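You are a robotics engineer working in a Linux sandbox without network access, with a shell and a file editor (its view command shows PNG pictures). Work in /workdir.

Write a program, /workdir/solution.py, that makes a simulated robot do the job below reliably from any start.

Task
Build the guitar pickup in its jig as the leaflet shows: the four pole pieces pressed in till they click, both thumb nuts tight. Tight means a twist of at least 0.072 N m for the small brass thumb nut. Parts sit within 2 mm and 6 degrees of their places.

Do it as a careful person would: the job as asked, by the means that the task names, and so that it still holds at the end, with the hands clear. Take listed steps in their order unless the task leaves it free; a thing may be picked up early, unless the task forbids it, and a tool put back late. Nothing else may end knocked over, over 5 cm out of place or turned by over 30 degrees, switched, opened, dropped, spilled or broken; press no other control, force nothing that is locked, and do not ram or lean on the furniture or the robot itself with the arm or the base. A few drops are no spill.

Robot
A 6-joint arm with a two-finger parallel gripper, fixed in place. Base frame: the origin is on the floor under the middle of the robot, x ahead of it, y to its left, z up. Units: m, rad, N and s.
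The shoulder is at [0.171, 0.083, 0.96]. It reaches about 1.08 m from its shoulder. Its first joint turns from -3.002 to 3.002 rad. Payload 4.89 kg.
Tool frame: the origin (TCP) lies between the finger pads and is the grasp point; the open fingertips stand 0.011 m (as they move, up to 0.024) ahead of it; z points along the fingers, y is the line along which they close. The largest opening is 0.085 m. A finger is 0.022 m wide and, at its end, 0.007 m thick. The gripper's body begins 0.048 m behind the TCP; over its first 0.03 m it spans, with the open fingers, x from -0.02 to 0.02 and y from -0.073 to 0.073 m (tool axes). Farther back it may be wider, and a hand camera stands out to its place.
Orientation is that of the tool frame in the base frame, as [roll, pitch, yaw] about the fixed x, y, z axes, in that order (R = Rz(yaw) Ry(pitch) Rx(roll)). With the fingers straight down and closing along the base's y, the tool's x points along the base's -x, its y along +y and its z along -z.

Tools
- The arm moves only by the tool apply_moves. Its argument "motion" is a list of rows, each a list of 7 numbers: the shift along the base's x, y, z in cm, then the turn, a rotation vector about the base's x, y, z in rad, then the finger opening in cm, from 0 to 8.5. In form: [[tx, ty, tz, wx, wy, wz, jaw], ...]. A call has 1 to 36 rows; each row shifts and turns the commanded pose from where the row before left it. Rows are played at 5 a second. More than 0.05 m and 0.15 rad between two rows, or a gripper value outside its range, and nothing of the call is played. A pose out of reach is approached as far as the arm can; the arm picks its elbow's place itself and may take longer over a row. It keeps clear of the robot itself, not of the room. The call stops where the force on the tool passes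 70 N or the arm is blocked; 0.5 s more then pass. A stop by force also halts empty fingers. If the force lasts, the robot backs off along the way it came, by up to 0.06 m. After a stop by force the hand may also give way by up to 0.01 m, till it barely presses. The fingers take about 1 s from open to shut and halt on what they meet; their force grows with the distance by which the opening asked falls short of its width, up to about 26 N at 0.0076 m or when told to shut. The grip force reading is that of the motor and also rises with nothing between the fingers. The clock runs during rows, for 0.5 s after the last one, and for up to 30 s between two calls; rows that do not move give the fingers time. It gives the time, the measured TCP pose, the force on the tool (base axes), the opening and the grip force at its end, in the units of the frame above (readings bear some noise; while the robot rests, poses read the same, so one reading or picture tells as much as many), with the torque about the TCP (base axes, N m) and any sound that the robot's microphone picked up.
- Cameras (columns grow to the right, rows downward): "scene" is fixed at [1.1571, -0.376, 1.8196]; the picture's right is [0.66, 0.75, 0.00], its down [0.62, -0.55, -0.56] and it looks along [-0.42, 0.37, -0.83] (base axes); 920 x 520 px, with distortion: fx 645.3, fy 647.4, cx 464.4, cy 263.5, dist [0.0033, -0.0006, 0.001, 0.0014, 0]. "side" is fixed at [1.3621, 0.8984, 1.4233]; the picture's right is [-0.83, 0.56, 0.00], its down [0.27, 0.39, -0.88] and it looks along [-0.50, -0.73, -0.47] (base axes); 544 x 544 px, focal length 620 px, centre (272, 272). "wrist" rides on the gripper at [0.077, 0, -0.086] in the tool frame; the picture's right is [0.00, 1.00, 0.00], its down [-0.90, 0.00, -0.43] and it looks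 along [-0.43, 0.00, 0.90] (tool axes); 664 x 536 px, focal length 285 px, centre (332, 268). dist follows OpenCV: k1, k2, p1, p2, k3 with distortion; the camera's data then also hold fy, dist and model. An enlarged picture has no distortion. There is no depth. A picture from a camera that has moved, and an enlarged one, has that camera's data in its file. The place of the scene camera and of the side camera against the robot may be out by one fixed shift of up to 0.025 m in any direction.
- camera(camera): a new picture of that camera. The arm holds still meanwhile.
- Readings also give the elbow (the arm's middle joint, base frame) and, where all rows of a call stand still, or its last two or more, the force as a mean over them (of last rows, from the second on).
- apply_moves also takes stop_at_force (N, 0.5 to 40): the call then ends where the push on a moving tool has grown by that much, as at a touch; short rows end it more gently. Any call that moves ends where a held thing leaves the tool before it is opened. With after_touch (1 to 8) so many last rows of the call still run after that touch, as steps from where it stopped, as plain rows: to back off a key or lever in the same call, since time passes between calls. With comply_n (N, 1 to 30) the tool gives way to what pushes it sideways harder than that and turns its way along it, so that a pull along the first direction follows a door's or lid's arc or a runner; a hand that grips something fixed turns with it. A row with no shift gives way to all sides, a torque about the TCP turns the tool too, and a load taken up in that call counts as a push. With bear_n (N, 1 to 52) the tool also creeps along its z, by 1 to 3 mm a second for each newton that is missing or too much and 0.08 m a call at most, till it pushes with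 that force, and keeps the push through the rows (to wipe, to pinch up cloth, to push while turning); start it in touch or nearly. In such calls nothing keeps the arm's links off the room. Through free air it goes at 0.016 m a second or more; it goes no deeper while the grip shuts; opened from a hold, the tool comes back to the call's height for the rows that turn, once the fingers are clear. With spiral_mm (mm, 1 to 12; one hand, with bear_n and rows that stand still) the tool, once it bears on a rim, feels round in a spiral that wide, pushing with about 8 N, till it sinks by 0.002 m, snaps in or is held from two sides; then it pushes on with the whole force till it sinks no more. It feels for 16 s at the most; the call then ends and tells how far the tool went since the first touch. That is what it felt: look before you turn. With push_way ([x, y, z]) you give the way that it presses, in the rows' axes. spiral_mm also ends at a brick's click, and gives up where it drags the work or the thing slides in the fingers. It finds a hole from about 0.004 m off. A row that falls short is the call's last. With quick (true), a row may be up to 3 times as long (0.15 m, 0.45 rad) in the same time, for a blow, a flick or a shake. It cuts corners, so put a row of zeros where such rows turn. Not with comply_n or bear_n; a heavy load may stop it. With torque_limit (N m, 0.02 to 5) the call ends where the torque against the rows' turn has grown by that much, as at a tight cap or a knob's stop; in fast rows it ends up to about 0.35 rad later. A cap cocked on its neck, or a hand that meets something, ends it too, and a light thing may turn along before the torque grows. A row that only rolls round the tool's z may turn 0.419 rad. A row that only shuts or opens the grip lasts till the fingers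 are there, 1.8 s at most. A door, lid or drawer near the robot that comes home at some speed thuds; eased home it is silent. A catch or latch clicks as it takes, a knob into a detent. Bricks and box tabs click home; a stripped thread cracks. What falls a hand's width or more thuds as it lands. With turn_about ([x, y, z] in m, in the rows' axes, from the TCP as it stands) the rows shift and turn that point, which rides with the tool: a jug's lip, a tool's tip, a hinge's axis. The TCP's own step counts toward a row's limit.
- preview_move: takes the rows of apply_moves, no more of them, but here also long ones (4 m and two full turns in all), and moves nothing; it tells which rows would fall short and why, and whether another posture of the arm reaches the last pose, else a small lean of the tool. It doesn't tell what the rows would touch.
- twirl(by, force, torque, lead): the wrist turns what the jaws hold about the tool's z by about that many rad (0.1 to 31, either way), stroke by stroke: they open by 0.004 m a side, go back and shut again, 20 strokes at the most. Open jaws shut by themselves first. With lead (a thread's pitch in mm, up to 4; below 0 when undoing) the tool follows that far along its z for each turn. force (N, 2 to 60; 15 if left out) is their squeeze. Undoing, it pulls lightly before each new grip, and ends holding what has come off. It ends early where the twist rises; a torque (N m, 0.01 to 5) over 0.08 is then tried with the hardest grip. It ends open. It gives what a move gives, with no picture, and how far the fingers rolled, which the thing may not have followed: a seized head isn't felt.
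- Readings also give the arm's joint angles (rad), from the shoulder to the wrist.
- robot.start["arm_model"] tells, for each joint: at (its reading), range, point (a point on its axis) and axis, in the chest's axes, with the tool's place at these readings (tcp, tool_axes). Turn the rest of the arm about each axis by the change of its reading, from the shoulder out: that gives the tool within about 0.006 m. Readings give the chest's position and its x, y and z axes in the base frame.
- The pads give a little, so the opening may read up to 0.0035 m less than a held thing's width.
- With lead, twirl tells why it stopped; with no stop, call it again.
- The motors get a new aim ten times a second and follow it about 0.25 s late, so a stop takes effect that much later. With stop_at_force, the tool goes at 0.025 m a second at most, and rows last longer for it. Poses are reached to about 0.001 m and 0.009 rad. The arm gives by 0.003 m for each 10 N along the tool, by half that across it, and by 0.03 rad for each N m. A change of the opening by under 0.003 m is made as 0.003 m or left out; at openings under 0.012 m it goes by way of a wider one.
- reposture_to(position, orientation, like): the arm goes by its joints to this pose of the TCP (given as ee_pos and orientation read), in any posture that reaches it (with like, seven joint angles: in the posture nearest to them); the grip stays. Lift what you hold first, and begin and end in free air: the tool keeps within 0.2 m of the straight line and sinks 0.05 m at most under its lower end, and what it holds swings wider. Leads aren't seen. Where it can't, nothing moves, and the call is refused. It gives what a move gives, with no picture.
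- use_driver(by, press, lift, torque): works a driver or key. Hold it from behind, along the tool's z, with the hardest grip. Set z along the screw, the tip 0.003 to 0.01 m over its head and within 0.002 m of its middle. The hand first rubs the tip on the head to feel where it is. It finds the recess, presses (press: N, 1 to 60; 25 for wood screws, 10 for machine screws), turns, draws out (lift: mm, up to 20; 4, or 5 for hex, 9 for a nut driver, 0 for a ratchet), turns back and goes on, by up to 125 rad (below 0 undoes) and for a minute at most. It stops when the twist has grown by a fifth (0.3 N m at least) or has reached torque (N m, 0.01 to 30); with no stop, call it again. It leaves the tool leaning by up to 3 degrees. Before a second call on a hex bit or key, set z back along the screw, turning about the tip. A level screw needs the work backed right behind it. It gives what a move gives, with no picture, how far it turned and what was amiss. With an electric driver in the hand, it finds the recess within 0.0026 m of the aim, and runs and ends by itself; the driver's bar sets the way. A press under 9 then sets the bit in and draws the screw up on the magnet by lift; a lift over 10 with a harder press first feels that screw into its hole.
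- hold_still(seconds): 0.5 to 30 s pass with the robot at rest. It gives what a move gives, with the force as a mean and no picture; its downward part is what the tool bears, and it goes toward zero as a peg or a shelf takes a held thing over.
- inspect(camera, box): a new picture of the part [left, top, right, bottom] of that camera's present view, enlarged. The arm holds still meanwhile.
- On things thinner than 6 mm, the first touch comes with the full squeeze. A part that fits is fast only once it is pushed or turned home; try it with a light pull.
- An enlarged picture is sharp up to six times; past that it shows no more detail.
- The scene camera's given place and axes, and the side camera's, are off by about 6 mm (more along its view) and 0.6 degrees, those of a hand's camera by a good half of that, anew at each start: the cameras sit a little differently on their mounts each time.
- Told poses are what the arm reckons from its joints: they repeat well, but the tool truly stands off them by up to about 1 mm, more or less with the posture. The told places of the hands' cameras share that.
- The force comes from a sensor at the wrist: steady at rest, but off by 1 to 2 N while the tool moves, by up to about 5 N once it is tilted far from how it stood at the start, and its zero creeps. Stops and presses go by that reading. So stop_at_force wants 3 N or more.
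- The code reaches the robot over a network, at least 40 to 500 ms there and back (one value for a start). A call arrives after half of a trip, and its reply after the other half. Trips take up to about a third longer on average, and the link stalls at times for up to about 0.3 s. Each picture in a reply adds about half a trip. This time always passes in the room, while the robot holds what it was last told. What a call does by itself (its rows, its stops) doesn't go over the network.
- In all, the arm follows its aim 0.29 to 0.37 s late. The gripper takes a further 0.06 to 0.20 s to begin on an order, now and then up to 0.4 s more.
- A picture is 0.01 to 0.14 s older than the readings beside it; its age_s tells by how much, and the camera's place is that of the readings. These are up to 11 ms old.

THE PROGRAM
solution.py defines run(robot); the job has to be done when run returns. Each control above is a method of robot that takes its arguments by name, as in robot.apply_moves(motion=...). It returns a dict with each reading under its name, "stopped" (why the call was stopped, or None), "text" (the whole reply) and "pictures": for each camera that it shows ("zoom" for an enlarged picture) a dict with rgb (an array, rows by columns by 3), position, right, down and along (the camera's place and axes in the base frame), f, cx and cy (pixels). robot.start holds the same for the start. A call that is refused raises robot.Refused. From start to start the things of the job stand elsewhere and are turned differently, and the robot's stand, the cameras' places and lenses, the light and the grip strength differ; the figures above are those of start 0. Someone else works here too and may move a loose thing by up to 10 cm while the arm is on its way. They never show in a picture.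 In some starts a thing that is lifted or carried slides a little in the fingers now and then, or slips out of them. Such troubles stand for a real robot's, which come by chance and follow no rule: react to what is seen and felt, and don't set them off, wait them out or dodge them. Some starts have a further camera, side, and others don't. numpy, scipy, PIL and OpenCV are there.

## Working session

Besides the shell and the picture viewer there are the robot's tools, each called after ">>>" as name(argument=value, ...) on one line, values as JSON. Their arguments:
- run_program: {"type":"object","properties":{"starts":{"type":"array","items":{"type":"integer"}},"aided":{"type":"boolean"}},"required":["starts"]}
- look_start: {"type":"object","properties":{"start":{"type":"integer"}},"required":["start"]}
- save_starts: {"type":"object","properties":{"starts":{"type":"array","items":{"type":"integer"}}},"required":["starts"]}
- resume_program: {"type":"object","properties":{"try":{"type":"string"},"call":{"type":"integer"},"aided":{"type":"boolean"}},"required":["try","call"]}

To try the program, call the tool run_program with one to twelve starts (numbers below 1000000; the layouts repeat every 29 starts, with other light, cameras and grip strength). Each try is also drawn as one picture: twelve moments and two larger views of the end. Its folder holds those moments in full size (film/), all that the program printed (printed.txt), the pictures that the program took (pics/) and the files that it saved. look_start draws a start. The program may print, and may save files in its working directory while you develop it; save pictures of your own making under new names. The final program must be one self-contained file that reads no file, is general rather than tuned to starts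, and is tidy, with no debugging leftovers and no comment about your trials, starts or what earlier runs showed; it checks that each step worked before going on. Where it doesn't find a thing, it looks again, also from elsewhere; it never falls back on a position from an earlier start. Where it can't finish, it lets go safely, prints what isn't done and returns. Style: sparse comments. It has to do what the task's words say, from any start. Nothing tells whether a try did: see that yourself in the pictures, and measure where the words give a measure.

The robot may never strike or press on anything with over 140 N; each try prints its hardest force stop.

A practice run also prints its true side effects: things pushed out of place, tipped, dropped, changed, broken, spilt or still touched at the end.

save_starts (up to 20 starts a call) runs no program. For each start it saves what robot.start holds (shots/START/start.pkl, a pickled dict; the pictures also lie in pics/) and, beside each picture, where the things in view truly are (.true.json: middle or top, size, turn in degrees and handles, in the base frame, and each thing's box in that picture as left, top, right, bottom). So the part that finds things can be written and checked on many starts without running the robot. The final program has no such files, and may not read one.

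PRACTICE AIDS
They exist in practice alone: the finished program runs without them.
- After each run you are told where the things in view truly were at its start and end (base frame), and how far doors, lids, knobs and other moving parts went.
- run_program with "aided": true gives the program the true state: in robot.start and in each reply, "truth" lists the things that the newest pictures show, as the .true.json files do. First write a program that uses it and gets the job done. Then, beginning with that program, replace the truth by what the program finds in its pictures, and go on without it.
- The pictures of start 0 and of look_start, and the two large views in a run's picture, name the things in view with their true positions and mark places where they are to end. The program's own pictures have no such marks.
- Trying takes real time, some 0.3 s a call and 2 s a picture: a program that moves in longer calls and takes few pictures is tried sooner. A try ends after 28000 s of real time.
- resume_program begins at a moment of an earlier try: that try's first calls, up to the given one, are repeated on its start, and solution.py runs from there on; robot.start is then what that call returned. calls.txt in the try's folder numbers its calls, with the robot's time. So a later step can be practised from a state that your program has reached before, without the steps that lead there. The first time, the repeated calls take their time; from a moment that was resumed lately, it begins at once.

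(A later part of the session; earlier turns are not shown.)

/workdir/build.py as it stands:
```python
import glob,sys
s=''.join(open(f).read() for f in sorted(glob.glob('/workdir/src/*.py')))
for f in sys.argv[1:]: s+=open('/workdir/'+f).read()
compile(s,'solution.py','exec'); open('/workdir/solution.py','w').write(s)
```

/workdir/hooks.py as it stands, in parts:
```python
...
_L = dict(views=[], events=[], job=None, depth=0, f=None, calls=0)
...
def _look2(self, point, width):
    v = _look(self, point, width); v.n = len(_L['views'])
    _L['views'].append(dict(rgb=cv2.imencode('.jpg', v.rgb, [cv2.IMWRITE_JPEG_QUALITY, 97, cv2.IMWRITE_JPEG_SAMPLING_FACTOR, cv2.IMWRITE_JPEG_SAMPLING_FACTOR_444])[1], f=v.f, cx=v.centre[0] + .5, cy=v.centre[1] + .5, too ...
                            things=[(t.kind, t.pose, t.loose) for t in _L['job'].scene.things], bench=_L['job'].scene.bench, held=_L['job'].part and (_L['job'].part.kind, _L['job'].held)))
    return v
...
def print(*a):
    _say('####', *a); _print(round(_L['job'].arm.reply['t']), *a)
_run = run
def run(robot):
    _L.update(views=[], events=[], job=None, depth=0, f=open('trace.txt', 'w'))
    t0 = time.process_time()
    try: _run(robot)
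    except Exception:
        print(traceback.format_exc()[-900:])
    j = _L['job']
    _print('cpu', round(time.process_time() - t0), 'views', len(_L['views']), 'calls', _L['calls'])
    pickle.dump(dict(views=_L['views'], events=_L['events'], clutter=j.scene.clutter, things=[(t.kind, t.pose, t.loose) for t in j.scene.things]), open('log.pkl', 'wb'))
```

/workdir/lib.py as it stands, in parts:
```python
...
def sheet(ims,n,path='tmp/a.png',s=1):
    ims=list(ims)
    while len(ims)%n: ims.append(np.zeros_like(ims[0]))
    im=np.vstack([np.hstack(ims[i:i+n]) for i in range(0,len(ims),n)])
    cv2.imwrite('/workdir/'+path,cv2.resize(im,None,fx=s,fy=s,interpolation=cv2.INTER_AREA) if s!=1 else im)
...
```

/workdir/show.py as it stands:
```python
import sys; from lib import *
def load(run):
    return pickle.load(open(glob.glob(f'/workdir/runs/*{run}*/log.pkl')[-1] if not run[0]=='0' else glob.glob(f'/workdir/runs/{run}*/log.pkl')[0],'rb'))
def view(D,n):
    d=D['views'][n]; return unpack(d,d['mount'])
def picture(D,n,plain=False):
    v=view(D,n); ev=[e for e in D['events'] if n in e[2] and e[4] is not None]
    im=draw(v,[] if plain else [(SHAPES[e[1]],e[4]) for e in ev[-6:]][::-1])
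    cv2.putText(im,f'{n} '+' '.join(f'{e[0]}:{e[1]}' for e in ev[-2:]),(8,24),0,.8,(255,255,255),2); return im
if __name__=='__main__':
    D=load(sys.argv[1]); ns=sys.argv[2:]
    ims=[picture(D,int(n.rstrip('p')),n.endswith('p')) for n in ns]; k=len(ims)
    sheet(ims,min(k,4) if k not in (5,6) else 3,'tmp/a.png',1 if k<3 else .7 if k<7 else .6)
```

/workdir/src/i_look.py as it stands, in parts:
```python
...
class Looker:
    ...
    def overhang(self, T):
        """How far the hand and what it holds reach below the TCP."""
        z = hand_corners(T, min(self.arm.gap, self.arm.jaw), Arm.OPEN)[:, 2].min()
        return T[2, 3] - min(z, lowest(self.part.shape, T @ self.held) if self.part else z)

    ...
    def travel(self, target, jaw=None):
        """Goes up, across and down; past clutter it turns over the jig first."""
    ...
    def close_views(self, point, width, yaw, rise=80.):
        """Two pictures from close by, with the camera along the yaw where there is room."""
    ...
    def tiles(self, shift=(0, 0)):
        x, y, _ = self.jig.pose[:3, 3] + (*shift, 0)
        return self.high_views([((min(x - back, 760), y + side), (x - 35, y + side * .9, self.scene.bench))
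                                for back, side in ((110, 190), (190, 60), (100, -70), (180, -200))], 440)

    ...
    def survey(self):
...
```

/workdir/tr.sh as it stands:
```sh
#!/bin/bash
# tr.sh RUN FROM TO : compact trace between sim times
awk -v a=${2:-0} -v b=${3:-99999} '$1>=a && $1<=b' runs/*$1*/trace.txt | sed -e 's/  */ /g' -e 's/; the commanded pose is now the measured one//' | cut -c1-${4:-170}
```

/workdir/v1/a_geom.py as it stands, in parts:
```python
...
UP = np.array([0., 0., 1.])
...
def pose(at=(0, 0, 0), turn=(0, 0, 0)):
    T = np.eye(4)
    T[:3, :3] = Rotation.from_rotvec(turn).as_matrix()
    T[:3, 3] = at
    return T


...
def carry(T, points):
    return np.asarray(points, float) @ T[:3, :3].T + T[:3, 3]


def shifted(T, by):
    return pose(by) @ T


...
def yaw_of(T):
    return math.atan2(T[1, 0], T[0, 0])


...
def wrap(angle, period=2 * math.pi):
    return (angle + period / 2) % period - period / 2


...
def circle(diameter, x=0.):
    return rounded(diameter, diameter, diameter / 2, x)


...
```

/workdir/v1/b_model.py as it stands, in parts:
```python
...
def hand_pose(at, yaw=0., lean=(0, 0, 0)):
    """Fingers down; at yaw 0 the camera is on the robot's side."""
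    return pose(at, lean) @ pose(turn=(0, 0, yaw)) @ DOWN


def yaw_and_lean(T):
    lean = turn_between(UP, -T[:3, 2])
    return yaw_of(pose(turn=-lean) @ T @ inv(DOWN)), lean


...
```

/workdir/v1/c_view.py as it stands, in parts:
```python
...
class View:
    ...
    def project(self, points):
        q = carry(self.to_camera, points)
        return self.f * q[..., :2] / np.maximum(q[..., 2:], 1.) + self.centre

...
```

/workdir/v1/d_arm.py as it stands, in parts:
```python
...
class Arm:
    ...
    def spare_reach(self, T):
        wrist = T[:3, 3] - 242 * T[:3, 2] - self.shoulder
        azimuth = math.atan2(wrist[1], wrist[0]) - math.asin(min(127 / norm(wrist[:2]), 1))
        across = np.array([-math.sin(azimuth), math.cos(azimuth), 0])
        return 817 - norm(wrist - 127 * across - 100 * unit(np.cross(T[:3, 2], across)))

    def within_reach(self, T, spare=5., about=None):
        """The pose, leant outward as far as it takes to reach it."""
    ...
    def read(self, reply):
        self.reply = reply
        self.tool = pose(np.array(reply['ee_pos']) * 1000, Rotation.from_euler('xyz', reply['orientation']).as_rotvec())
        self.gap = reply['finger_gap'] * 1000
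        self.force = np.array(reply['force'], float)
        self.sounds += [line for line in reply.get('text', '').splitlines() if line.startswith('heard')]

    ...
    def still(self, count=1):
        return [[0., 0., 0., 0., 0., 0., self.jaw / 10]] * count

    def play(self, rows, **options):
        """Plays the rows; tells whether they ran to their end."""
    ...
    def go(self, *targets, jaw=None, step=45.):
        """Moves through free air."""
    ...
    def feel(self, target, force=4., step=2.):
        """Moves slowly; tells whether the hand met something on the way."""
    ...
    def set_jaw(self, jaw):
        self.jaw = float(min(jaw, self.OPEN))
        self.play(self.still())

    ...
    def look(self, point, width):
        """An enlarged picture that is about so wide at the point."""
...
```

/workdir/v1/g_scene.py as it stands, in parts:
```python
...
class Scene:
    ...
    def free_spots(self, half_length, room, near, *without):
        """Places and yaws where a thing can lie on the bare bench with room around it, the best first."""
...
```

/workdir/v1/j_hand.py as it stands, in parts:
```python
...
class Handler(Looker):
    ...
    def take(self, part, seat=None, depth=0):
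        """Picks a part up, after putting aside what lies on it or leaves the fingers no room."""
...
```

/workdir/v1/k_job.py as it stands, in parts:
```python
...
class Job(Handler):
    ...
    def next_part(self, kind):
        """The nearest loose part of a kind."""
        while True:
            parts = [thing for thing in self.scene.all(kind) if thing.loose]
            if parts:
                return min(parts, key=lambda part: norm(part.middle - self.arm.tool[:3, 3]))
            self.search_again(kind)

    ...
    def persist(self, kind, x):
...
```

```bash
cd /workdir && ./tr.sh 021 60 300 | grep -v fit | tail -40; python - <<'EOF'
import pickle,numpy as np
D=pickle.load(open('/workdir/runs/021_start40/log.pkl','rb'))
import cv2
c=D['clutter']; im=np.zeros((1100,800,3),np.uint8)
for x,y,z in c: cv2.circle(im,(int(x-450),int(600-y)),3,(0,int(min(255,(z-860)*1.5)),200),-1)
for k,T,l in D['things']: cv2.putText(im,k,(int(T[0,3]-450),int(600-T[1,3])),0,.4,(255,255,255))
cv2.imwrite('/workdir/tmp/a.png',cv2.resize(im,None,fx=.7,fy=.7))
EOF
```

```text
 64.9 v13 feel 1 short 29.97 at [601. 12.7 883.9] F [-0.2 0.7 0.9] ()
 73.7 v13 feel 1 short 29.97 at [795.6 -99.6 883.9] F [0. 0.3 0.5] ()
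 73.7 v13 touch_bench (np.float64(860.21), array([ 1.58, -0.62, -4.97, 1.04, -0.37, 3.08]), 858)
 73.7 v13 > take base(750.7 36.1 870.8 y1.03 t0.07)
 79.0 v15 identify base (750.3 36.3 871.3 y1.04 t0.06) [0.74 0.81]
 79.0 v15 > pick base(750.3 36.3 871.3 y1.04 t0.06) Grip(c3.1 [745.29 26.27 893.77] yaw1.04 lean0.06 shut30.0 wide37.0 bite4.9 bench0 direct0)
 86.5 v16 feel 0 short -0.75 at [745.7 26.1 893. ] F [-0.6 1. 0.1] ()
 91.5 v17 check_held [-10.32 -0.05 22.87] [-0. -0.01 -0. ] gap 30.0
 102.4 v17 feel 0 short 0.16 at [ 650.2 -300.3 931.1] F [ 0.1 1.5 -0.9] ()
 102.4 v17 > let_go
 107.3 v17 > take pole(649.6 -39.0 864.7 y1.57 t0.00)
 114.7 v19 > pick pole(649.9 -38.9 864.7 y1.57 t0.00) Grip(c2.5 [649.86 -38.9 905.68] yaw-0.00 lean0.00 shut6.0 wide13.0 bite9.0 bench0 direct0)
 123.7 v20 feel 0 short -0.68 at [650.2 -38.5 905. ] F [0.4 1. 1. ] ()
 128.5 v21 check_held [ 0.65 0.03 40.19] [-0. 0. 0.] gap 5.9
 136.9 v21 feel 1 short 14.32 at [ 720.2 -212.1 912.9] F [-0.6 0.8 -1. ] ()
 136.9 v21 > let_go
 141.4 v21 > take nut(804.1 -166.3 860.2 y0.04 t0.00)
 145.9 v23 identify nut (804.8 -166.3 860.2 y0.11 t0.00) [0.81 0.82]
 145.9 v23 > pick nut(804.8 -166.3 860.2 y0.11 t0.00) Grip(c2.5 [ 804.81 -166.31 891.31] yaw0.11 lean0.00 shut14.7 wide21.7 bite6.8 bench0 direct0)
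 153.3 v24 feel 0 short 0.19 at [ 805.2 -165.8 891.5] F [-0.5 1. 0.5] ()
 158.3 v25 check_held [ 0.41 -0.04 31.29] [0. 0. 0.] gap 14.8
 163.6 v25 !! [] stopped in row 11: the held thing left the tool gap 0.0 [ 624. -314.4 930.5]
 163.6 v25 #### nut the arm did not get through
 163.6 v25 > take cover(732.5 165.7 860.2 y0.44 t0.00)
 168.9 v27 identify cover (732.3 166.0 860.1 y0.44 t0.00) [0.89 0.84]
 168.9 v27 > pick cover(732.3 166.0 860.1 y0.44 t0.00) Grip(c4.1 [732.36 166.04 892.65] yaw0.44 lean0.00 shut29.6 wide36.6 bite12.5 bench0 direct0)
 180.4 v28 feel 0 short -0.51 at [732.7 166.2 892.1] F [-0.5 1.1 -0.5] ()
 185.2 v29 check_held [ 0.25 -0.02 32.55] [ 0. -0. -0.] gap 29.6
 185.2 v29 > set_down
 185.2 v29 #### Traceback (most recent call last):
```

View /workdir/tmp/a.png

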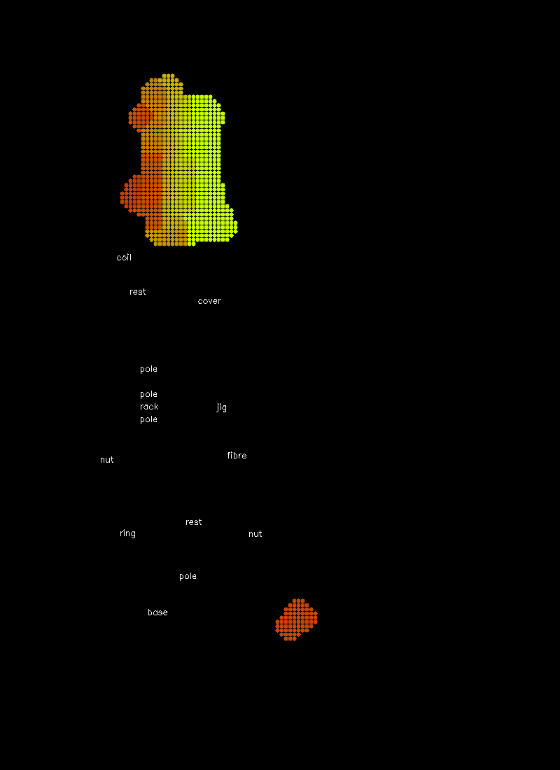

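```bash
cd /workdir
python - <<'EOF'
s=open('hooks.py').read()
s=s.replace("held=_L['job'].part and","truth=_L.get('truth'), held=_L['job'].part and")
s=s.replace("def run(robot):\n    _L.update(","""class _Spy:
    def __init__(s, r): s.r = r; s.start = r.start; s.Refused = r.Refused
    def __getattr__(s, n):
        def f(**k):
            o = getattr(s.r, n)(**k)
            if n == 'inspect': _L['truth'] = o.get('truth')
            return o
        return f
def run(robot):
    robot = _Spy(robot)
    _L.update(""")
open('hooks.py','w').write(s)
EOF
cat > x_topple.py <<'EOF'

def _run(robot):
    job = Job(robot); arm, scene = job.arm, job.scene
    job.survey(); spots = []
    rng = np.random.default_rng(int(robot.start['pictures']['wrist']['rgb'].sum()))
    J = job.jig.pose[:3, 3]
    def drop(part, at, h, turn=(0, 0, 0), yaw=None):
        T = hand_pose(at, yaw_and_lean(arm.aim)[0] if yaw is None else yaw) @ pose(turn=turn)
        T = shifted(T, np.r_[at[:2] - carry(T @ job.held, part.shape.middle)[:2], 0])
        T = shifted(T, UP * (scene.bench + h - (T[2, 3] - job.overhang(T))))
        if h > 10: job.travel(T)
        else: job.travel(shifted(T, 20 * UP)); arm.feel(T)
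        arm.set_jaw(arm.gap + 12); arm.play(arm.still(4)); job.part = None; scene.things.remove(part)
        arm.go(arm.within_reach(arm.aim @ pose((0, 0, -30))))
        scene.bumps = np.vstack([scene.bumps, carry(pose(at), circle(30) @ np.eye(2, 3))])
    small = J[0] > 800
    if small:
        job.persist('base', 0)
        todo = [('pole', s) for s in (.25, .55, .8, .95)] + [('nut', 0), ('nut', 1)]
    else:
        todo = [('base', 1.3), ('cover', 1.1), ('coil', 1.2), ('nut', 0), ('pole', .5)]
    for kind, q in todo:
        try:
            part = job.next_part(kind); src = part.middle; job.take(part)
            if kind == 'pole': drop(part, src + (J + (0, rng.uniform(-20, 20), 0) - src) * q, 26)
            elif kind == 'nut': drop(part, J + (-20 + 70 * q, -110 + 100 * q, 0), 14, (0, .6 + .3 * q, 0), 1.5)
            else:
                for spot in [x for o in ((-100, -200, 0), (0, -150, 0), (60, 0, 0), (0, 120, 0)) for x in scene.free_spots(part.shape.hi[0] - 10, 20, J + o, part)]:
                    yaw = wrap(yaw_of(spot), math.pi)
                    ok = [sg for sg in (1, -1) for T in [hand_pose(spot[:3, 3], yaw) @ pose(turn=(sg * q, 0, 0))] if abs(yaw) < .1 and arm.spare_reach(shifted(T, 80 * UP)) > 30 and (T[:3, 3] - 242 * T[:3, 2])[1] < J[1] + 100]
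                    if ok: break
                drop(part, spot[:3, 3], 1.5, (ok[0] * q, 0, 0), yaw)
        except Exception as e:
            print(kind, e); job.part = None
    job.travel(arm.within_reach(hand_pose(J + (-55, 0, 150))), 85)
    middle = J - (55, 0, 0); print('ring', len(_L['views']))
    for yaw, height in ((0, 150), (-1.5, 130), (1.5, 130)):
        arm.go(arm.within_reach(hand_pose(middle + (20, 0, height), yaw)))
        arm.look(middle - 10 * np.array([math.cos(yaw), math.sin(yaw), 0]), 330)
    job.tiles()
    r = robot.inspect(camera='scene', box=[0, 0, 920, 520])
    for c in r['truth']:
        if any(w in c['name'] for w in ('pole piece', 'nut', 'studded', 'cream', 'copper')) and c['tilt'] > 25:
            print(c['name'][-10:], len(_L['views']), c['centre'], c['yaw'], c['tilt'])
            job.close_views(np.array(c['centre']) * 1000, 70 if 'pole' in c['name'] or 'nut' in c['name'] else 180, .3)
EOF
python build.py hooks.py x_topple.py; python - <<'EOF'
import pickle,glob
for d in sorted(glob.glob('/workdir/runs/010*')):
    D=pickle.load(open(d+'/log.pkl','rb')); t=D['truth']; t=t.values() if isinstance(t,dict) else t
    print(d[-7:],[round(x['centre'][0]*1000)+110 for x in t if 'pole piece' in x['name']][:1],end='; ')
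EOF
```

```text
start38 [910]; start39 [810]; start40 [760]; start41 [860]; start42 [760]; start43 [860]; start44 [860]; start45 [910]; start46 [810]; start47 [810]; 
```

>>> run_program(starts=[41,46,42,40], aided=true)

```text
start 41: the program ran to its end; ended at 322 s after 222 calls; force stops 0; side effects: none; picture: runs/022_start41/film.png
truly, at the start (base frame, m): studded base plate middle [0.688, -0.073, 0.875], turned 82.0 degrees; copper coil middle [0.81, 0.077, 0.865], turned 119.0 degrees; red fibre plate middle [0.887, -0.145, 0.871], turned -77.0 degrees; cream pickup cover middle [0.901, 0.059, 0.871], turned 83.0 degrees; wooden mounting ring middle [0.704, -0.282, 0.869], turned -88.0 degrees; steel pole piece middle [0.75, -0.031, 0.877], turned -90.0 degrees; steel pole piece middle [0.75, -0.067, 0.877], turned -90.0 degrees; steel pole piece middle [0.75, -0.103, 0.877], turned -90.0 degrees; steel pole piece middle [0.75, -0.139, 0.877], turned -90.0 degrees; small brass thumb nut middle [0.9, -0.278, 0.867], turned -96.0 degrees; small brass thumb nut middle [0.812, -0.172, 0.867], turned -170.0 degrees
truly, at the end (base frame, m): studded base plate middle [0.86, -0.085, 0.883], turned 90.0 degrees; copper coil middle [0.81, 0.077, 0.865], turned 119.0 degrees; red fibre plate middle [0.816, -0.345, 0.861], turned 0.0 degrees; cream pickup cover middle [0.901, 0.059, 0.871], turned 83.0 degrees; wooden mounting ring middle [0.704, -0.282, 0.869], turned -88.0 degrees; steel pole piece middle [0.855, -0.076, 0.886], turned -90.0 degrees; steel pole piece middle [0.81, -0.087, 0.873], turned -89.0 degrees; steel pole piece middle [0.778, -0.099, 0.873], turned -90.0 degrees; steel pole piece middle [0.838, -0.085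, 0.881], turned -92.0 degrees; small brass thumb nut middle [0.908, -0.088, 0.867], turned 28.0 degrees; small brass thumb nut middle [0.836, -0.187, 0.867], turned -178.0 degrees; cross-head screwdriver middle [1.05, -0.177, 0.872], turned 10.0 degrees; outer bass tuning key middle [0.964, -0.384, 0.896], turned to 0.0 degrees (shut 0.0, open 360.0); outer bass string post middle [0.991, -0.376, 0.923], turned to 0.0 degrees (shut 0.0, open 360.0); outer treble tuning key middle [1.043, -0.361, 0.896], turned to -0.0 degrees (shut 0.0, open 360.0); inner treble tuning key middle [1.057, -0.409, 0.896], turned to -0.0 degrees (shut 0.0, open 360.0)
truly, parts that move: outer bass string post turns from 0 (shut) to 360 (open) degrees: 0 at the start, 0 to 0 on the way, 0 at the end; outer bass tuning key turns from 0 (shut) to 360 (open) degrees: 0 at the start, 0 to 0 on the way, 0 at the end; outer treble string post turns from 0 (shut) to 360 (open) degrees: -0 at the start, -0 to -0 on the way, -0 at the end; inner bass tuning key turns from 0 (shut) to 360 (open) degrees: 0 at the start, 0 to 0 on the way, 0 at the end; outer treble tuning key turns from 0 (shut) to 360 (open) degrees: -0 at the start, -0 to -0 on the way, -0 at the end; inner treble tuning key turns from 0 (shut) to 360 (open) degrees: -0 at the start, -0 to -0 on the way, -0 at the end
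293 ring 50
313  thumb nut 57 [0.908, -0.088, 0.867] 28.0 90
318  thumb nut 59 [0.836, -0.187, 0.867] -178.0 90
cpu 28 views 61 calls 161

start 46: the program ran to its end; ended at 163 s after 128 calls; force stops 0; side effects: none; picture: runs/022_start46/film.png
truly, at the start (base frame, m): studded base plate middle [0.795, 0.245, 0.875], turned -15.0 degrees; copper coil middle [0.751, 0.019, 0.865], turned 82.0 degrees; red fibre plate middle [0.841, 0.052, 0.868], turned 108.0 degrees; cream pickup cover middle [0.666, 0.061, 0.871], turned 94.0 degrees; wooden mounting ring middle [0.663, -0.116, 0.87], turned -93.0 degrees; steel pole piece middle [0.7, 0.119, 0.877], turned -90.0 degrees; steel pole piece middle [0.7, 0.083, 0.877], turned -90.0 degrees; steel pole piece middle [0.7, 0.047, 0.877], turned -90.0 degrees; steel pole piece middle [0.7, 0.011, 0.877], turned -90.0 degrees; small brass thumb nut middle [0.833, -0.107, 0.867], turned 129.0 degrees; small brass thumb nut middle [0.785, -0.19, 0.867], turned 172.0 degrees
truly, at the end (base frame, m): studded base plate middle [0.795, 0.245, 0.875], turned -15.0 degrees; copper coil middle [0.751, 0.019, 0.865], turned 82.0 degrees; red fibre plate middle [0.862, -0.033, 0.861], turned -136.0 degrees; cream pickup cover middle [0.666, 0.061, 0.871], turned 94.0 degrees; wooden mounting ring middle [0.663, -0.116, 0.87], turned -93.0 degrees; steel pole piece middle [0.7, 0.119, 0.877], turned -90.0 degrees; steel pole piece middle [0.7, 0.083, 0.877], turned -90.0 degrees; steel pole piece middle [0.7, 0.047, 0.877], turned -90.0 degrees; steel pole piece middle [0.7, 0.011, 0.877], turned -90.0 degrees; small brass thumb nut middle [0.833, -0.107, 0.867], turned 129.0 degrees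; small brass thumb nut middle [0.785, -0.19, 0.867], turned 172.0 degrees; tin face plate middle [0.98, 0.24, 0.86], turned -88.0 degrees; bench dog middle [1.095, 0.22, 0.849], turned -80.0 degrees; pickup leaflet middle [0.762, 0.51, 0.993], turned -83.0 degrees; cross-head screwdriver middle [1.0, -0.027, 0.872], turned 10.0 degrees; paint brush middle [1.2, 0.22, 0.868], turned 5.0 degrees
truly, parts that move: outer bass tuning key turns from 0 (shut) to 360 (open) degrees: 0 at the start, 0 to 0 on the way, 0 at the end; inner bass tuning key turns from 0 (shut) to 360 (open) degrees: 0 at the start, 0 to 0 on the way, 0 at the end; outer treble tuning key turns from 0 (shut) to 360 (open) degrees: -0 at the start, -0 to -0 on the way, -0 at the end; inner treble tuning key turns from 0 (shut) to 360 (open) degrees: -0 at the start, -0 to -0 on the way, -0 at the end; outer bass string post turns from 0 (shut) to 360 (open) degrees: 0 at the start, 0 to 0 on the way, 0 at the end; inner bass string post turns from 0 (shut) to 360 (open) degrees: 0 at the start, 0 to 0 on the way, 0 at the end; outer treble string post turns from 0 (shut) to 360 (open) degrees: -0 at the start, -0 to -0 on the way, -0 at the end
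103 Trying again: there is no room to grip the base plate
113 Trying again: there is no room to grip the base plate
121 Trying again: there is no room to grip the base plate
129 Trying again: there is no room to grip the base plate
138 Trying again: there is no room to grip the base plate
145 Trying again: there is no room to grip the base plate
154 Trying again: there is no room to grip the base plate
163 Trying again: there is no room to grip the base plate
163 Traceback (most recent call last):
  File "solution.py", line 1516, in run
    try: _run(robot)
         ~~~~^^^^^^^
  File "solution.py", line 1539, in _run
    job.persist('base', 0)
    ~~~~~~~~~~~^^^^^^^^^^^
  File "solution.py", line 1405, in persist
    raise GiveUp(f'the {NAMES[kind]} could not be fitted')
<run_path>.GiveUp: the base plate could not be fitted

cpu 29 views 49 calls 80

start 42: the program ran to its end; ended at 274 s after 182 calls; force stops 0; side effects: none; picture: runs/022_start42/film.png
truly, at the start (base frame, m): studded base plate middle [0.735, 0.276, 0.875], turned -49.0 degrees; copper coil middle [0.596, 0.173, 0.865], turned -81.0 degrees; red fibre plate middle [0.612, 0.185, 0.868], turned -76.0 degrees; cream pickup cover middle [0.706, 0.106, 0.871], turned 76.0 degrees; wooden mounting ring middle [0.653, -0.085, 0.87], turned -64.0 degrees; steel pole piece middle [0.65, 0.169, 0.877], turned -90.0 degrees; steel pole piece middle [0.65, 0.133, 0.877], turned -90.0 degrees; steel pole piece middle [0.65, 0.097, 0.877], turned -90.0 degrees; steel pole piece middle [0.65, 0.061, 0.877], turned -90.0 degrees; small brass thumb nut middle [0.809, -0.033, 0.867], turned 168.0 degrees; small brass thumb nut middle [0.594, 0.087, 0.867], turned 122.0 degrees
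truly, at the end (base frame, m): studded base plate middle [0.657, -0.077, 0.874], turned -152.0 degrees; copper coil middle [0.716, -0.219, 0.865], turned -13.0 degrees; red fibre plate middle [0.816, 0.022, 0.861], turned -135.0 degrees; cream pickup cover middle [0.771, -0.123, 0.875], turned -12.0 degrees; wooden mounting ring middle [0.652, -0.085, 0.87], turned -63.0 degrees; steel pole piece middle [0.65, 0.169, 0.877], turned -90.0 degrees; steel pole piece middle [0.65, 0.133, 0.877], turned -90.0 degrees; steel pole piece middle [0.65, 0.097, 0.877], turned -90.0 degrees; steel pole piece middle [0.705, 0.08, 0.873], turned -90.0 degrees; small brass thumb nut middle [0.74, 0.0, 0.867], turned -124.0 degrees; small brass thumb nut middle [0.594, 0.087, 0.867], turned 122.0 degrees; outer bass tuning key middle [0.864, -0.184, 0.896], turned to -0.0 degrees (shut 0.0, open 360.0); outer bass string post middle [0.891, -0.176, 0.923], turned to -0.0 degrees (shut 0.0, open 360.0); inner bass tuning key middle [0.877, -0.232, 0.896], turned to -0.0 degrees (shut 0.0, open 360.0); outer treble string post middle [0.916, -0.169, 0.923], turned to 0.0 degrees (shut 0.0, open 360.0); outer treble tuning key middle [0.943, -0.161, 0.896], turned to 0.0 degrees (shut 0.0, open 360.0)
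truly, parts that move: outer bass tuning key turns from 0 (shut) to 360 (open) degrees: -0 at the start, -0 to -0 on the way, -0 at the end; inner bass tuning key turns from 0 (shut) to 360 (open) degrees: -0 at the start, -0 to -0 on the way, -0 at the end; outer treble tuning key turns from 0 (shut) to 360 (open) degrees: 0 at the start, 0 to 0 on the way, 0 at the end; inner treble tuning key turns from 0 (shut) to 360 (open) degrees: 0 at the start, 0 to 0 on the way, 0 at the end; outer bass string post turns from 0 (shut) to 360 (open) degrees: -0 at the start, -0 to -0 on the way, -0 at the end; inner bass string post turns from 0 (shut) to 360 (open) degrees: -0 at the start, -0 to -0 on the way, -0 at the end; outer treble string post turns from 0 (shut) to 360 (open) degrees: 0 at the start, 0 to 0 on the way, 0 at the end; inner treble string post turns from 0 (shut) to 360 (open) degrees: 0 at the start, 0 to 0 on the way, 0 at the end
248 ring 39
268 base plate 46 [0.657, -0.077, 0.874] -152.0 141
271 ckup cover 48 [0.771, -0.123, 0.875] -12.0 90
cpu 27 views 50 calls 132

start 40: the program ran to its end; ended at 299 s after 168 calls; force stops 0; side effects: none; picture: runs/022_start40/film.png
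truly, at the start (base frame, m): studded base plate middle [0.751, 0.035, 0.887], turned -121.0 degrees; copper coil middle [0.616, 0.228, 0.865], turned 8.0 degrees; red fibre plate middle [0.774, -0.055, 0.873], turned 17.0 degrees; cream pickup cover middle [0.733, 0.166, 0.871], turned 25.0 degrees; wooden mounting ring middle [0.621, -0.166, 0.871], turned -94.0 degrees; steel pole piece middle [0.65, 0.069, 0.877], turned -90.0 degrees; steel pole piece middle [0.65, 0.033, 0.877], turned -90.0 degrees; steel pole piece middle [0.65, -0.003, 0.877], turned -90.0 degrees; steel pole piece middle [0.65, -0.039, 0.877], turned -90.0 degrees; small brass thumb nut middle [0.805, -0.166, 0.867], turned -37.0 degrees; small brass thumb nut middle [0.592, -0.06, 0.867], turned -155.0 degrees; outer bass tuning key middle [0.864, -0.284, 0.896], turned to 0.0 degrees (shut 0.0, open 360.0); cross-head screwdriver middle [0.95, -0.077, 0.872], turned 10.0 degrees; outer bass string post middle [0.891, -0.276, 0.923], turned to 0.0 degrees (shut 0.0, open 360.0)
truly, at the end (base frame, m): studded base plate middle [0.663, -0.082, 0.868], turned 179.0 degrees; copper coil middle [0.733, -0.341, 0.865], turned 8.0 degrees; red fibre plate middle [0.774, -0.055, 0.873], turned 17.0 degrees; cream pickup cover middle [0.74, -0.233, 0.875], turned 8.0 degrees; wooden mounting ring middle [0.62, -0.166, 0.871], turned -91.0 degrees; steel pole piece middle [0.65, 0.069, 0.877], turned -90.0 degrees; steel pole piece middle [0.65, 0.033, 0.877], turned -90.0 degrees; steel pole piece middle [0.65, -0.003, 0.877], turned -90.0 degrees; steel pole piece middle [0.706, -0.02, 0.873], turned -91.0 degrees; small brass thumb nut middle [0.74, -0.086, 0.867], turned 1.0 degrees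; small brass thumb nut middle [0.592, -0.06, 0.867], turned -155.0 degrees; cross-head screwdriver middle [0.95, -0.077, 0.872], turned 10.0 degrees; outer treble tuning key middle [0.943, -0.261, 0.896], turned to -0.0 degrees (shut 0.0, open 360.0); inner bass tuning key middle [0.877, -0.332, 0.896], turned to 0.0 degrees (shut 0.0, open 360.0); tin face plate middle [0.93, 0.19, 0.86], turned -88.0 degrees; bench dog middle [1.045, -0.13, 0.849], turned -90.0 degrees
truly, parts that move: outer bass tuning key turns from 0 (shut) to 360 (open) degrees: 0 at the start, 0 to 0 on the way, 0 at the end; outer bass string post turns from 0 (shut) to 360 (open) degrees: 0 at the start, 0 to 0 on the way, 0 at the end; outer treble string post turns from 0 (shut) to 360 (open) degrees: -0 at the start, -0 to -0 on the way, -0 at the end; inner bass tuning key turns from 0 (shut) to 360 (open) degrees: 0 at the start, 0 to 0 on the way, 0 at the end; outer treble tuning key turns from 0 (shut) to 360 (open) degrees: -0 at the start, -0 to -0 on the way, -0 at the end; inner bass string post turns from 0 (shut) to 360 (open) degrees: 0 at the start, 0 to 0 on the way, 0 at the end; inner treble tuning key turns from 0 (shut) to 360 (open) degrees: -0 at the start, -0 to -0 on the way, -0 at the end
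254 ring 33
279 base plate 40 [0.663, -0.082, 0.868] 179.0 119
284 opper coil 42 [0.733, -0.341, 0.865] 8.0 180
289 ckup cover 44 [0.74, -0.233, 0.875] 8.0 90
294  thumb nut 46 [0.74, -0.086, 0.867] 1.0 90
cpu 26 views 48 calls 120
```

```bash
cd /workdir
python - <<'EOF'
from show import *
A=load('022_start41'); B=load('022_start42'); C=load('022_start40'); E=load('022_start46')
sheet([picture(A,50,1),picture(A,57,1),picture(A,59,1),picture(B,46,1),picture(C,40,1),picture(C,44,1),picture(C,46,1),picture(E,len(E['views'])-1,1)],4,s=.6)
EOF
./tr.sh 022_start46 70 112
```

```text
 72.8 v15 identify fibre (840.8 51.4 866.5 y1.88 t0.35) [0.84 0.84]
 72.8 v15 > pick fibre(840.8 51.4 866.5 y1.88 t0.35) Grip(c3.5 [844.21 66.5 890.57] yaw-1.24 lean0.34 shut22.0 wide29.0 bite3.0 bench1 direct0)
 76.9 v16 fit pick fibre (840.9 51.3 866.5 y1.88 t0.35) d [ 0.03 -0.14 -0. 0.09 0.02 0.12] s [0.84]
 78.8 v16 feel 0 short 0.14 at [843.5 65.8 889.3] F [ 0.8 -1. 2.5] ()
 82.6 v17 fit check_held fibre (841.0 51.1 903.0 y1.89 t0.35) d [ 0.04 -0. -0.3 0.01 0.18 0.58] s [0.87]
 82.6 v17 check_held [-14.61 0.13 23.16] [-0.06 -0. -3.14] gap 22.0
 82.6 v17 > set_down
 91.4 v17 feel 1 short 3.65 at [852. -43.4 884.3] F [0.2 0.5 0.9] ()
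 91.4 v17 > let_go
 98.7 v19 fit install jig (809.9 65.3 860.0 y1.57 t0.00) d [-0.13 0.22 -0.01 0. -0. -0.09] s [0.63 0.64]
 98.7 v19 > take base(795.5 244.8 860.0 y2.88 t0.00) (809.9 65.3 868.1 y1.57 t0.00)
 103.1 v21 identify base (795.2 245.0 860.0 y2.88 t0.00) [0.79 0.78]
 103.1 v21 #### Trying again: there is no room to grip the base plate
 103.1 v21 > recover
 105.1 v21 > install base 0
 109.4 v23 fit install jig (809.9 65.3 860.0 y1.57 t0.00) d [-0.03 0.02 -0.01 0. -0. -0.02] s [0.61 0.64]
 109.4 v23 > take base(795.2 245.0 860.0 y2.88 t0.00) (809.9 65.3 868.1 y1.57 t0.00)
```

View /workdir/tmp/a.png

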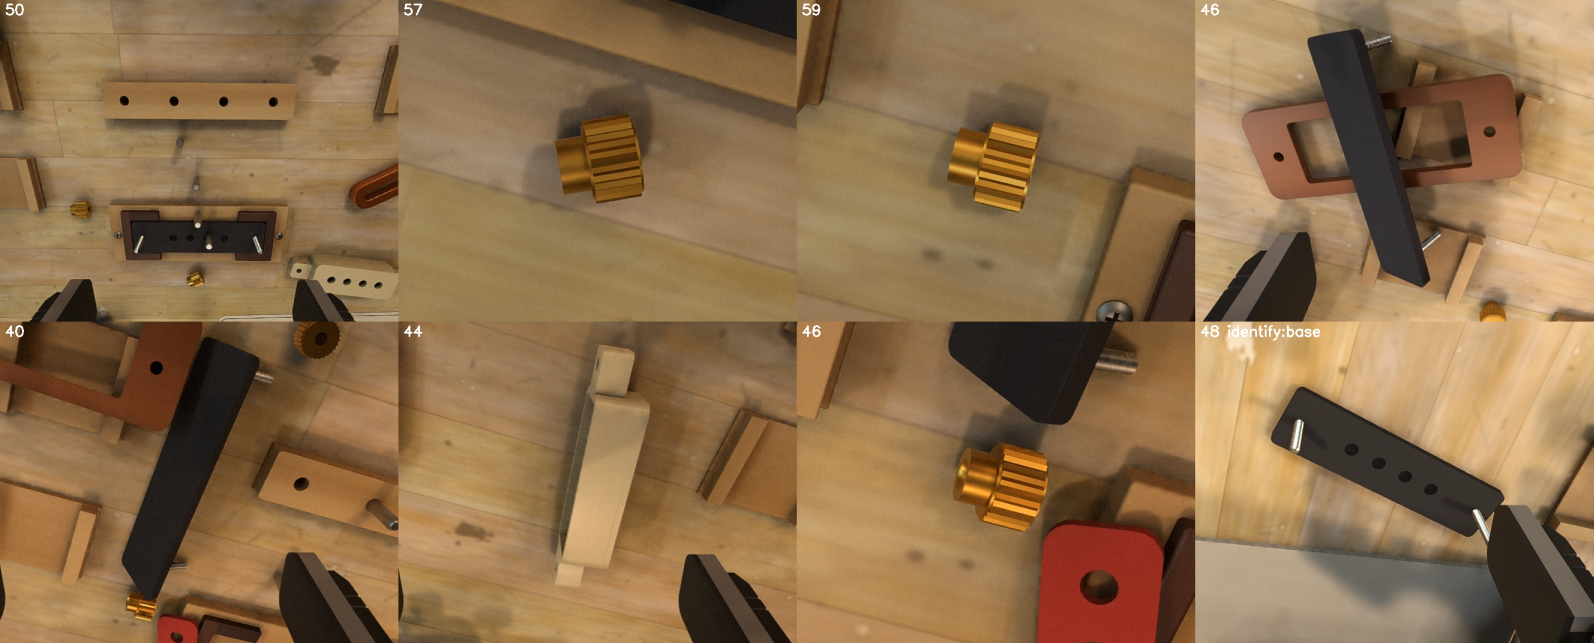

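```bash
cd /workdir && python - <<'EOF'
from show import *
A=load('022_start41'); E=load('022_start46')
ims=[picture(A,51,1),picture(A,54,1),picture(A,55,1)]
im=picture(E,6,1); v=view(E,6); c=E['clutter']
for u in v.project(c): cv2.circle(im,tuple(np.round(u).astype(int)),1,(255,0,0),-1)
ims.append(im)
sheet(ims,2,s=1)
for y in range(250,330,12): print(y,[int(c[np.argmin(np.hypot(c[:,0]-x,c[:,1]-y)),2]-860) if np.hypot(c[:,0]-x,c[:,1]-y).min()<5 else 0 for x in range(660,900,20)])
EOF
```

```text
250 [0, 0, 0, 0, 0, 0, 0, 0, 0, 0, 0, 0]
262 [0, 0, 0, 0, 0, 0, 0, 0, 0, 0, 0, 0]
274 [0, 0, 0, 0, 0, 0, 0, 0, 0, 0, 0, 0]
286 [0, 0, 0, 0, 0, 0, 0, 0, 0, 0, 0, 0]
298 [0, 0, 0, 0, 103, 103, 163, 0, 0, 0, 0, 0]
310 [0, 0, 0, 97, 103, 103, 163, 193, 0, 0, 0, 0]
322 [0, 0, 49, 67, 103, 121, 169, 193, 193, 0, 0, 0]
```

View /workdir/tmp/a.png

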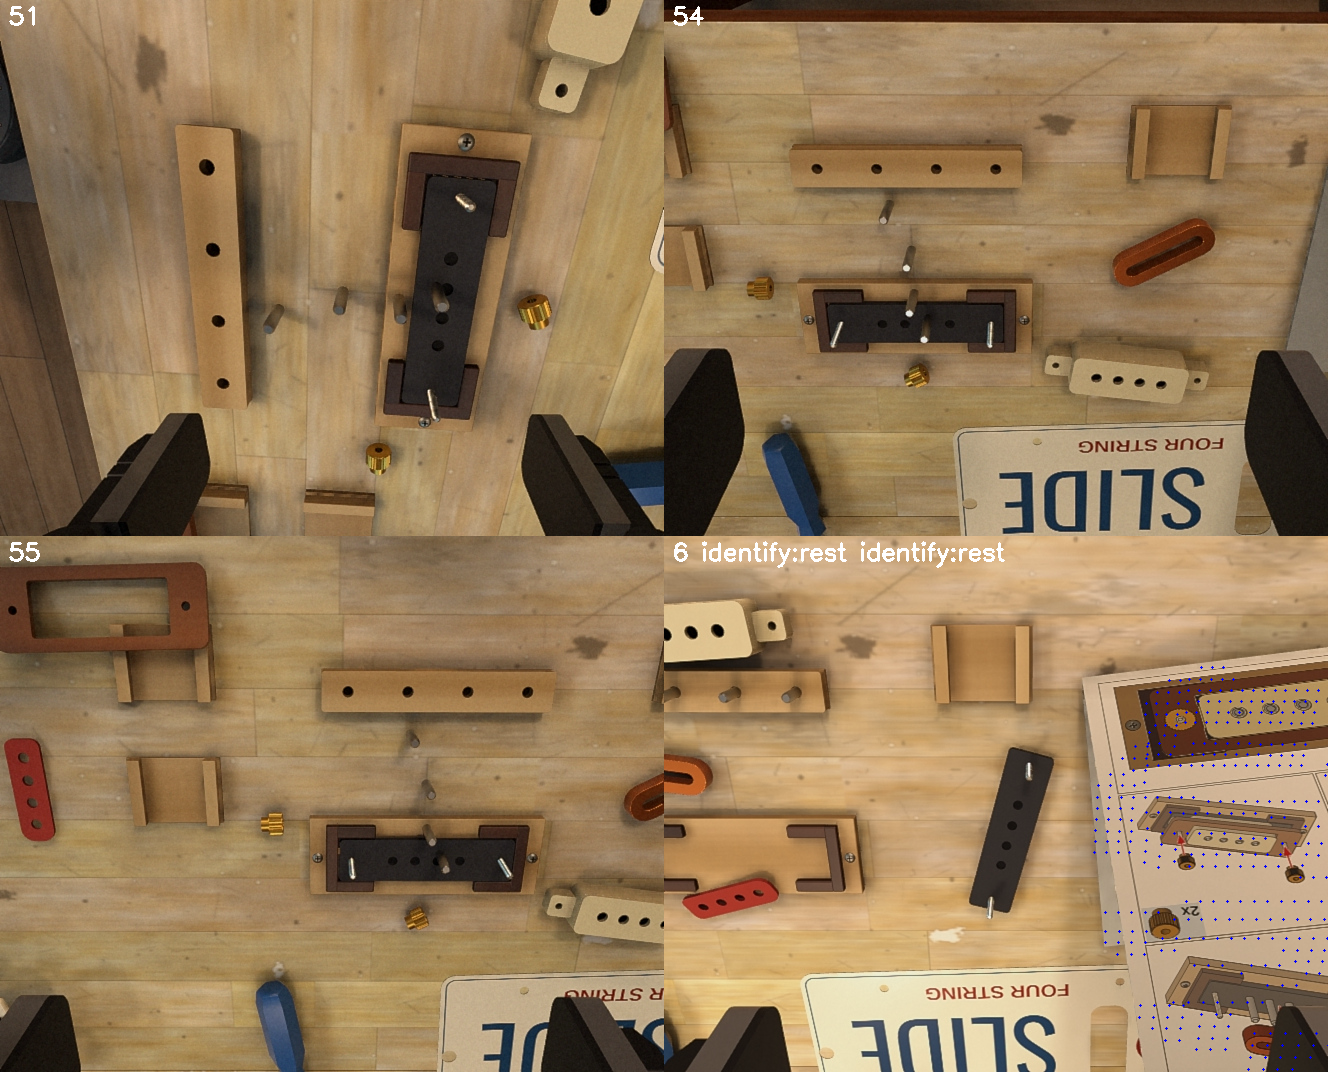

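```bash
cd /workdir && ls shots | head -40 | tr '\n' ' '; ls shots/17 shots/17/pics; python - <<'EOF'
from lib import *
import json
def things(s):
    out={}
    for f in glob.glob(f'/workdir/shots/{s}/**/*.true.json',recursive=True):
        t=json.load(open(f))
        if isinstance(t,dict): t=[v for v in t.values() if isinstance(v,list)][0]
        for x in t: out[(x['name'],tuple(x['centre']))]=x
    return list(out.values())
T=things(17); print([x for x in T if 'leaflet' in x['name']])
print(sorted({x['name'] for s in range(29) for x in things(s)}))
EOF
```

```text
0 1 10 11 12 13 14 15 16 17 18 19 2 20 21 22 23 24 25 26 27 28 3 4 5 6 7 8 9 shots/17:
pics
start.pkl

shots/17/pics:
000_scene.json
000_scene.png
000_scene.true.json
000_side.json
000_side.png
000_side.true.json
000_wrist.json
000_wrist.png
000_wrist.true.json
[]
['copper coil', 'cream pickup cover', 'cross-head screwdriver', 'inner bass string post', 'inner bass tuning key', 'outer bass string post', 'outer bass tuning key', 'outer treble string post', 'pickup leaflet', 'red fibre plate', 'small brass thumb nut', 'steel pole piece', 'studded base plate', 'wooden mounting ring']
```

```bash
cd /workdir && python - <<'EOF'
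from show import *
import json
def things(s):
    out={}
    for f in glob.glob(f'/workdir/shots/{s}/**/*.true.json',recursive=True):
        t=json.load(open(f))
        if isinstance(t,dict): t=[v for v in t.values() if isinstance(v,list)][0]
        for x in t: out[(x['name'],tuple(x['centre']))]=x
    return list(out.values())
E=load('022_start46'); print([x for x in E['views'][6]['truth'] if 'leaflet' in x['name']])
for s in range(29):
    T=things(s); poles=[x['centre'] for x in T if 'pole piece' in x['name']]
    J=np.mean(poles,0)*1000+(110,0,0); L=[x for x in T if 'leaflet' in x['name']]
    P=[(KINDS[x['name']],np.round(np.array(x['centre'])*1000-J)[:2].astype(int).tolist(),x['yaw']) for x in T if x['name'] in KINDS]
    print(s,len(poles),J[:2].round(),[p for p in P if p[1][1]>150],[(np.round(np.array(x['centre'])*1000-J)[:2],x['yaw']) for x in L])
EOF
```

```text
[{'name': 'pickup leaflet', 'centre': [0.762, 0.51, 0.993], 'size': [0.42, 0.193, 0.265], 'yaw': -83.0, 'tilt': 0, 'foot_top_z': [0.86, 1.125]}]
0 4 [860.  65.] [] []
1 4 [860. -85.] [('cover', [-25, 165], -93.0)] []
2 4 [760.  65.] [('base', [-163, 151], -91.0), ('coil', [-66, 166], -92.0), ('cover', [21, 156], -46.0)] []
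3 4 [860.  65.] [('cover', [39, 157], 106.0)] []
4 4 [810.  65.] [('coil', [-47, 192], 94.0), ('cover', [33, 163], -79.0)] []
5 4 [860. -85.] [('base', [-167, 170], 71.0)] []
6 4 [860. -35.] [('base', [-100, 153], 180.0), ('cover', [2, 172], -92.0)] [(array([-25., 460.]), -90.0)]
7 4 [810.  15.] [('coil', [-13, 159], -115.0)] [(array([-53., 438.]), -87.0)]
8 4 [810.  15.] [('coil', [-33, 154], -98.0), ('cover', [35, 152], -67.0)] [(array([-37., 450.]), -91.0)]
9 4 [910. -35.] [('coil', [-60, 155], -84.0), ('cover', [51, 168], 162.0)] []
10 4 [810.  15.] [('cover', [17, 157], 168.0)] []
11 4 [760.  15.] [('coil', [-144, 213], 8.0), ('cover', [-27, 151], 25.0)] []
12 4 [860. -85.] [('coil', [-50, 162], 119.0)] []
13 4 [760. 115.] [('base', [-25, 161], -49.0)] []
14 4 [860. -35.] [('base', [-141, 166], -90.0), ('cover', [0, 167], 5.0)] []
15 4 [860. -85.] [] []
16 4 [910.  65.] [('base', [-84, 176], -149.0), ('coil', [-54, 183], -93.0), ('cover', [42, 155], 41.0)] []
17 4 [810.  65.] [('base', [-15, 180], -15.0)] []
18 4 [810. -35.] [('coil', [-57, 187], -120.0), ('cover', [33, 163], -74.0)] []
19 4 [910.  15.] [] []
20 4 [910. -85.] [('base', [-63, 157], -124.0)] []
21 4 [810. 115.] [('cover', [-39, 160], -97.0), ('nut', [60, 156], -75.0)] []
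22 4 [760. -85.] [('cover', [31, 197], 174.0)] []
23 4 [910. -35.] [('coil', [-64, 182], -63.0), ('cover', [56, 164], 157.0)] []
24 4 [760.  15.] [('coil', [6, 195], 119.0)] [(array([-26., 460.]), -91.0)]
25 3 [760. -17.] [] []
26 4 [860. 115.] [] []
27 4 [860. 115.] [] []
28 4 [810.  65.] [] []
```

```bash
cd /workdir
python - <<'EOF'
s=open('x_topple.py').read()
s=s.replace("small = J[0] > 800","small = True").replace("(.25, .55, .8, .95)] + [('nut', 0), ('nut', 1)]","(.95, .78, .55, .3)]")
s=s.replace("* q, 26)","* q, 26, (rng.uniform(-.2, .2), rng.uniform(.15, .3), 0), rng.uniform(-1.5, 1.5))")
s=s.replace("c['centre'], c['yaw'], c['tilt'])","c['centre'], c['yaw'], c['tilt'], c['size'])")
open('x_topple.py','w').write(s)
EOF
python build.py hooks.py x_topple.py
```

```text
(no output)
```

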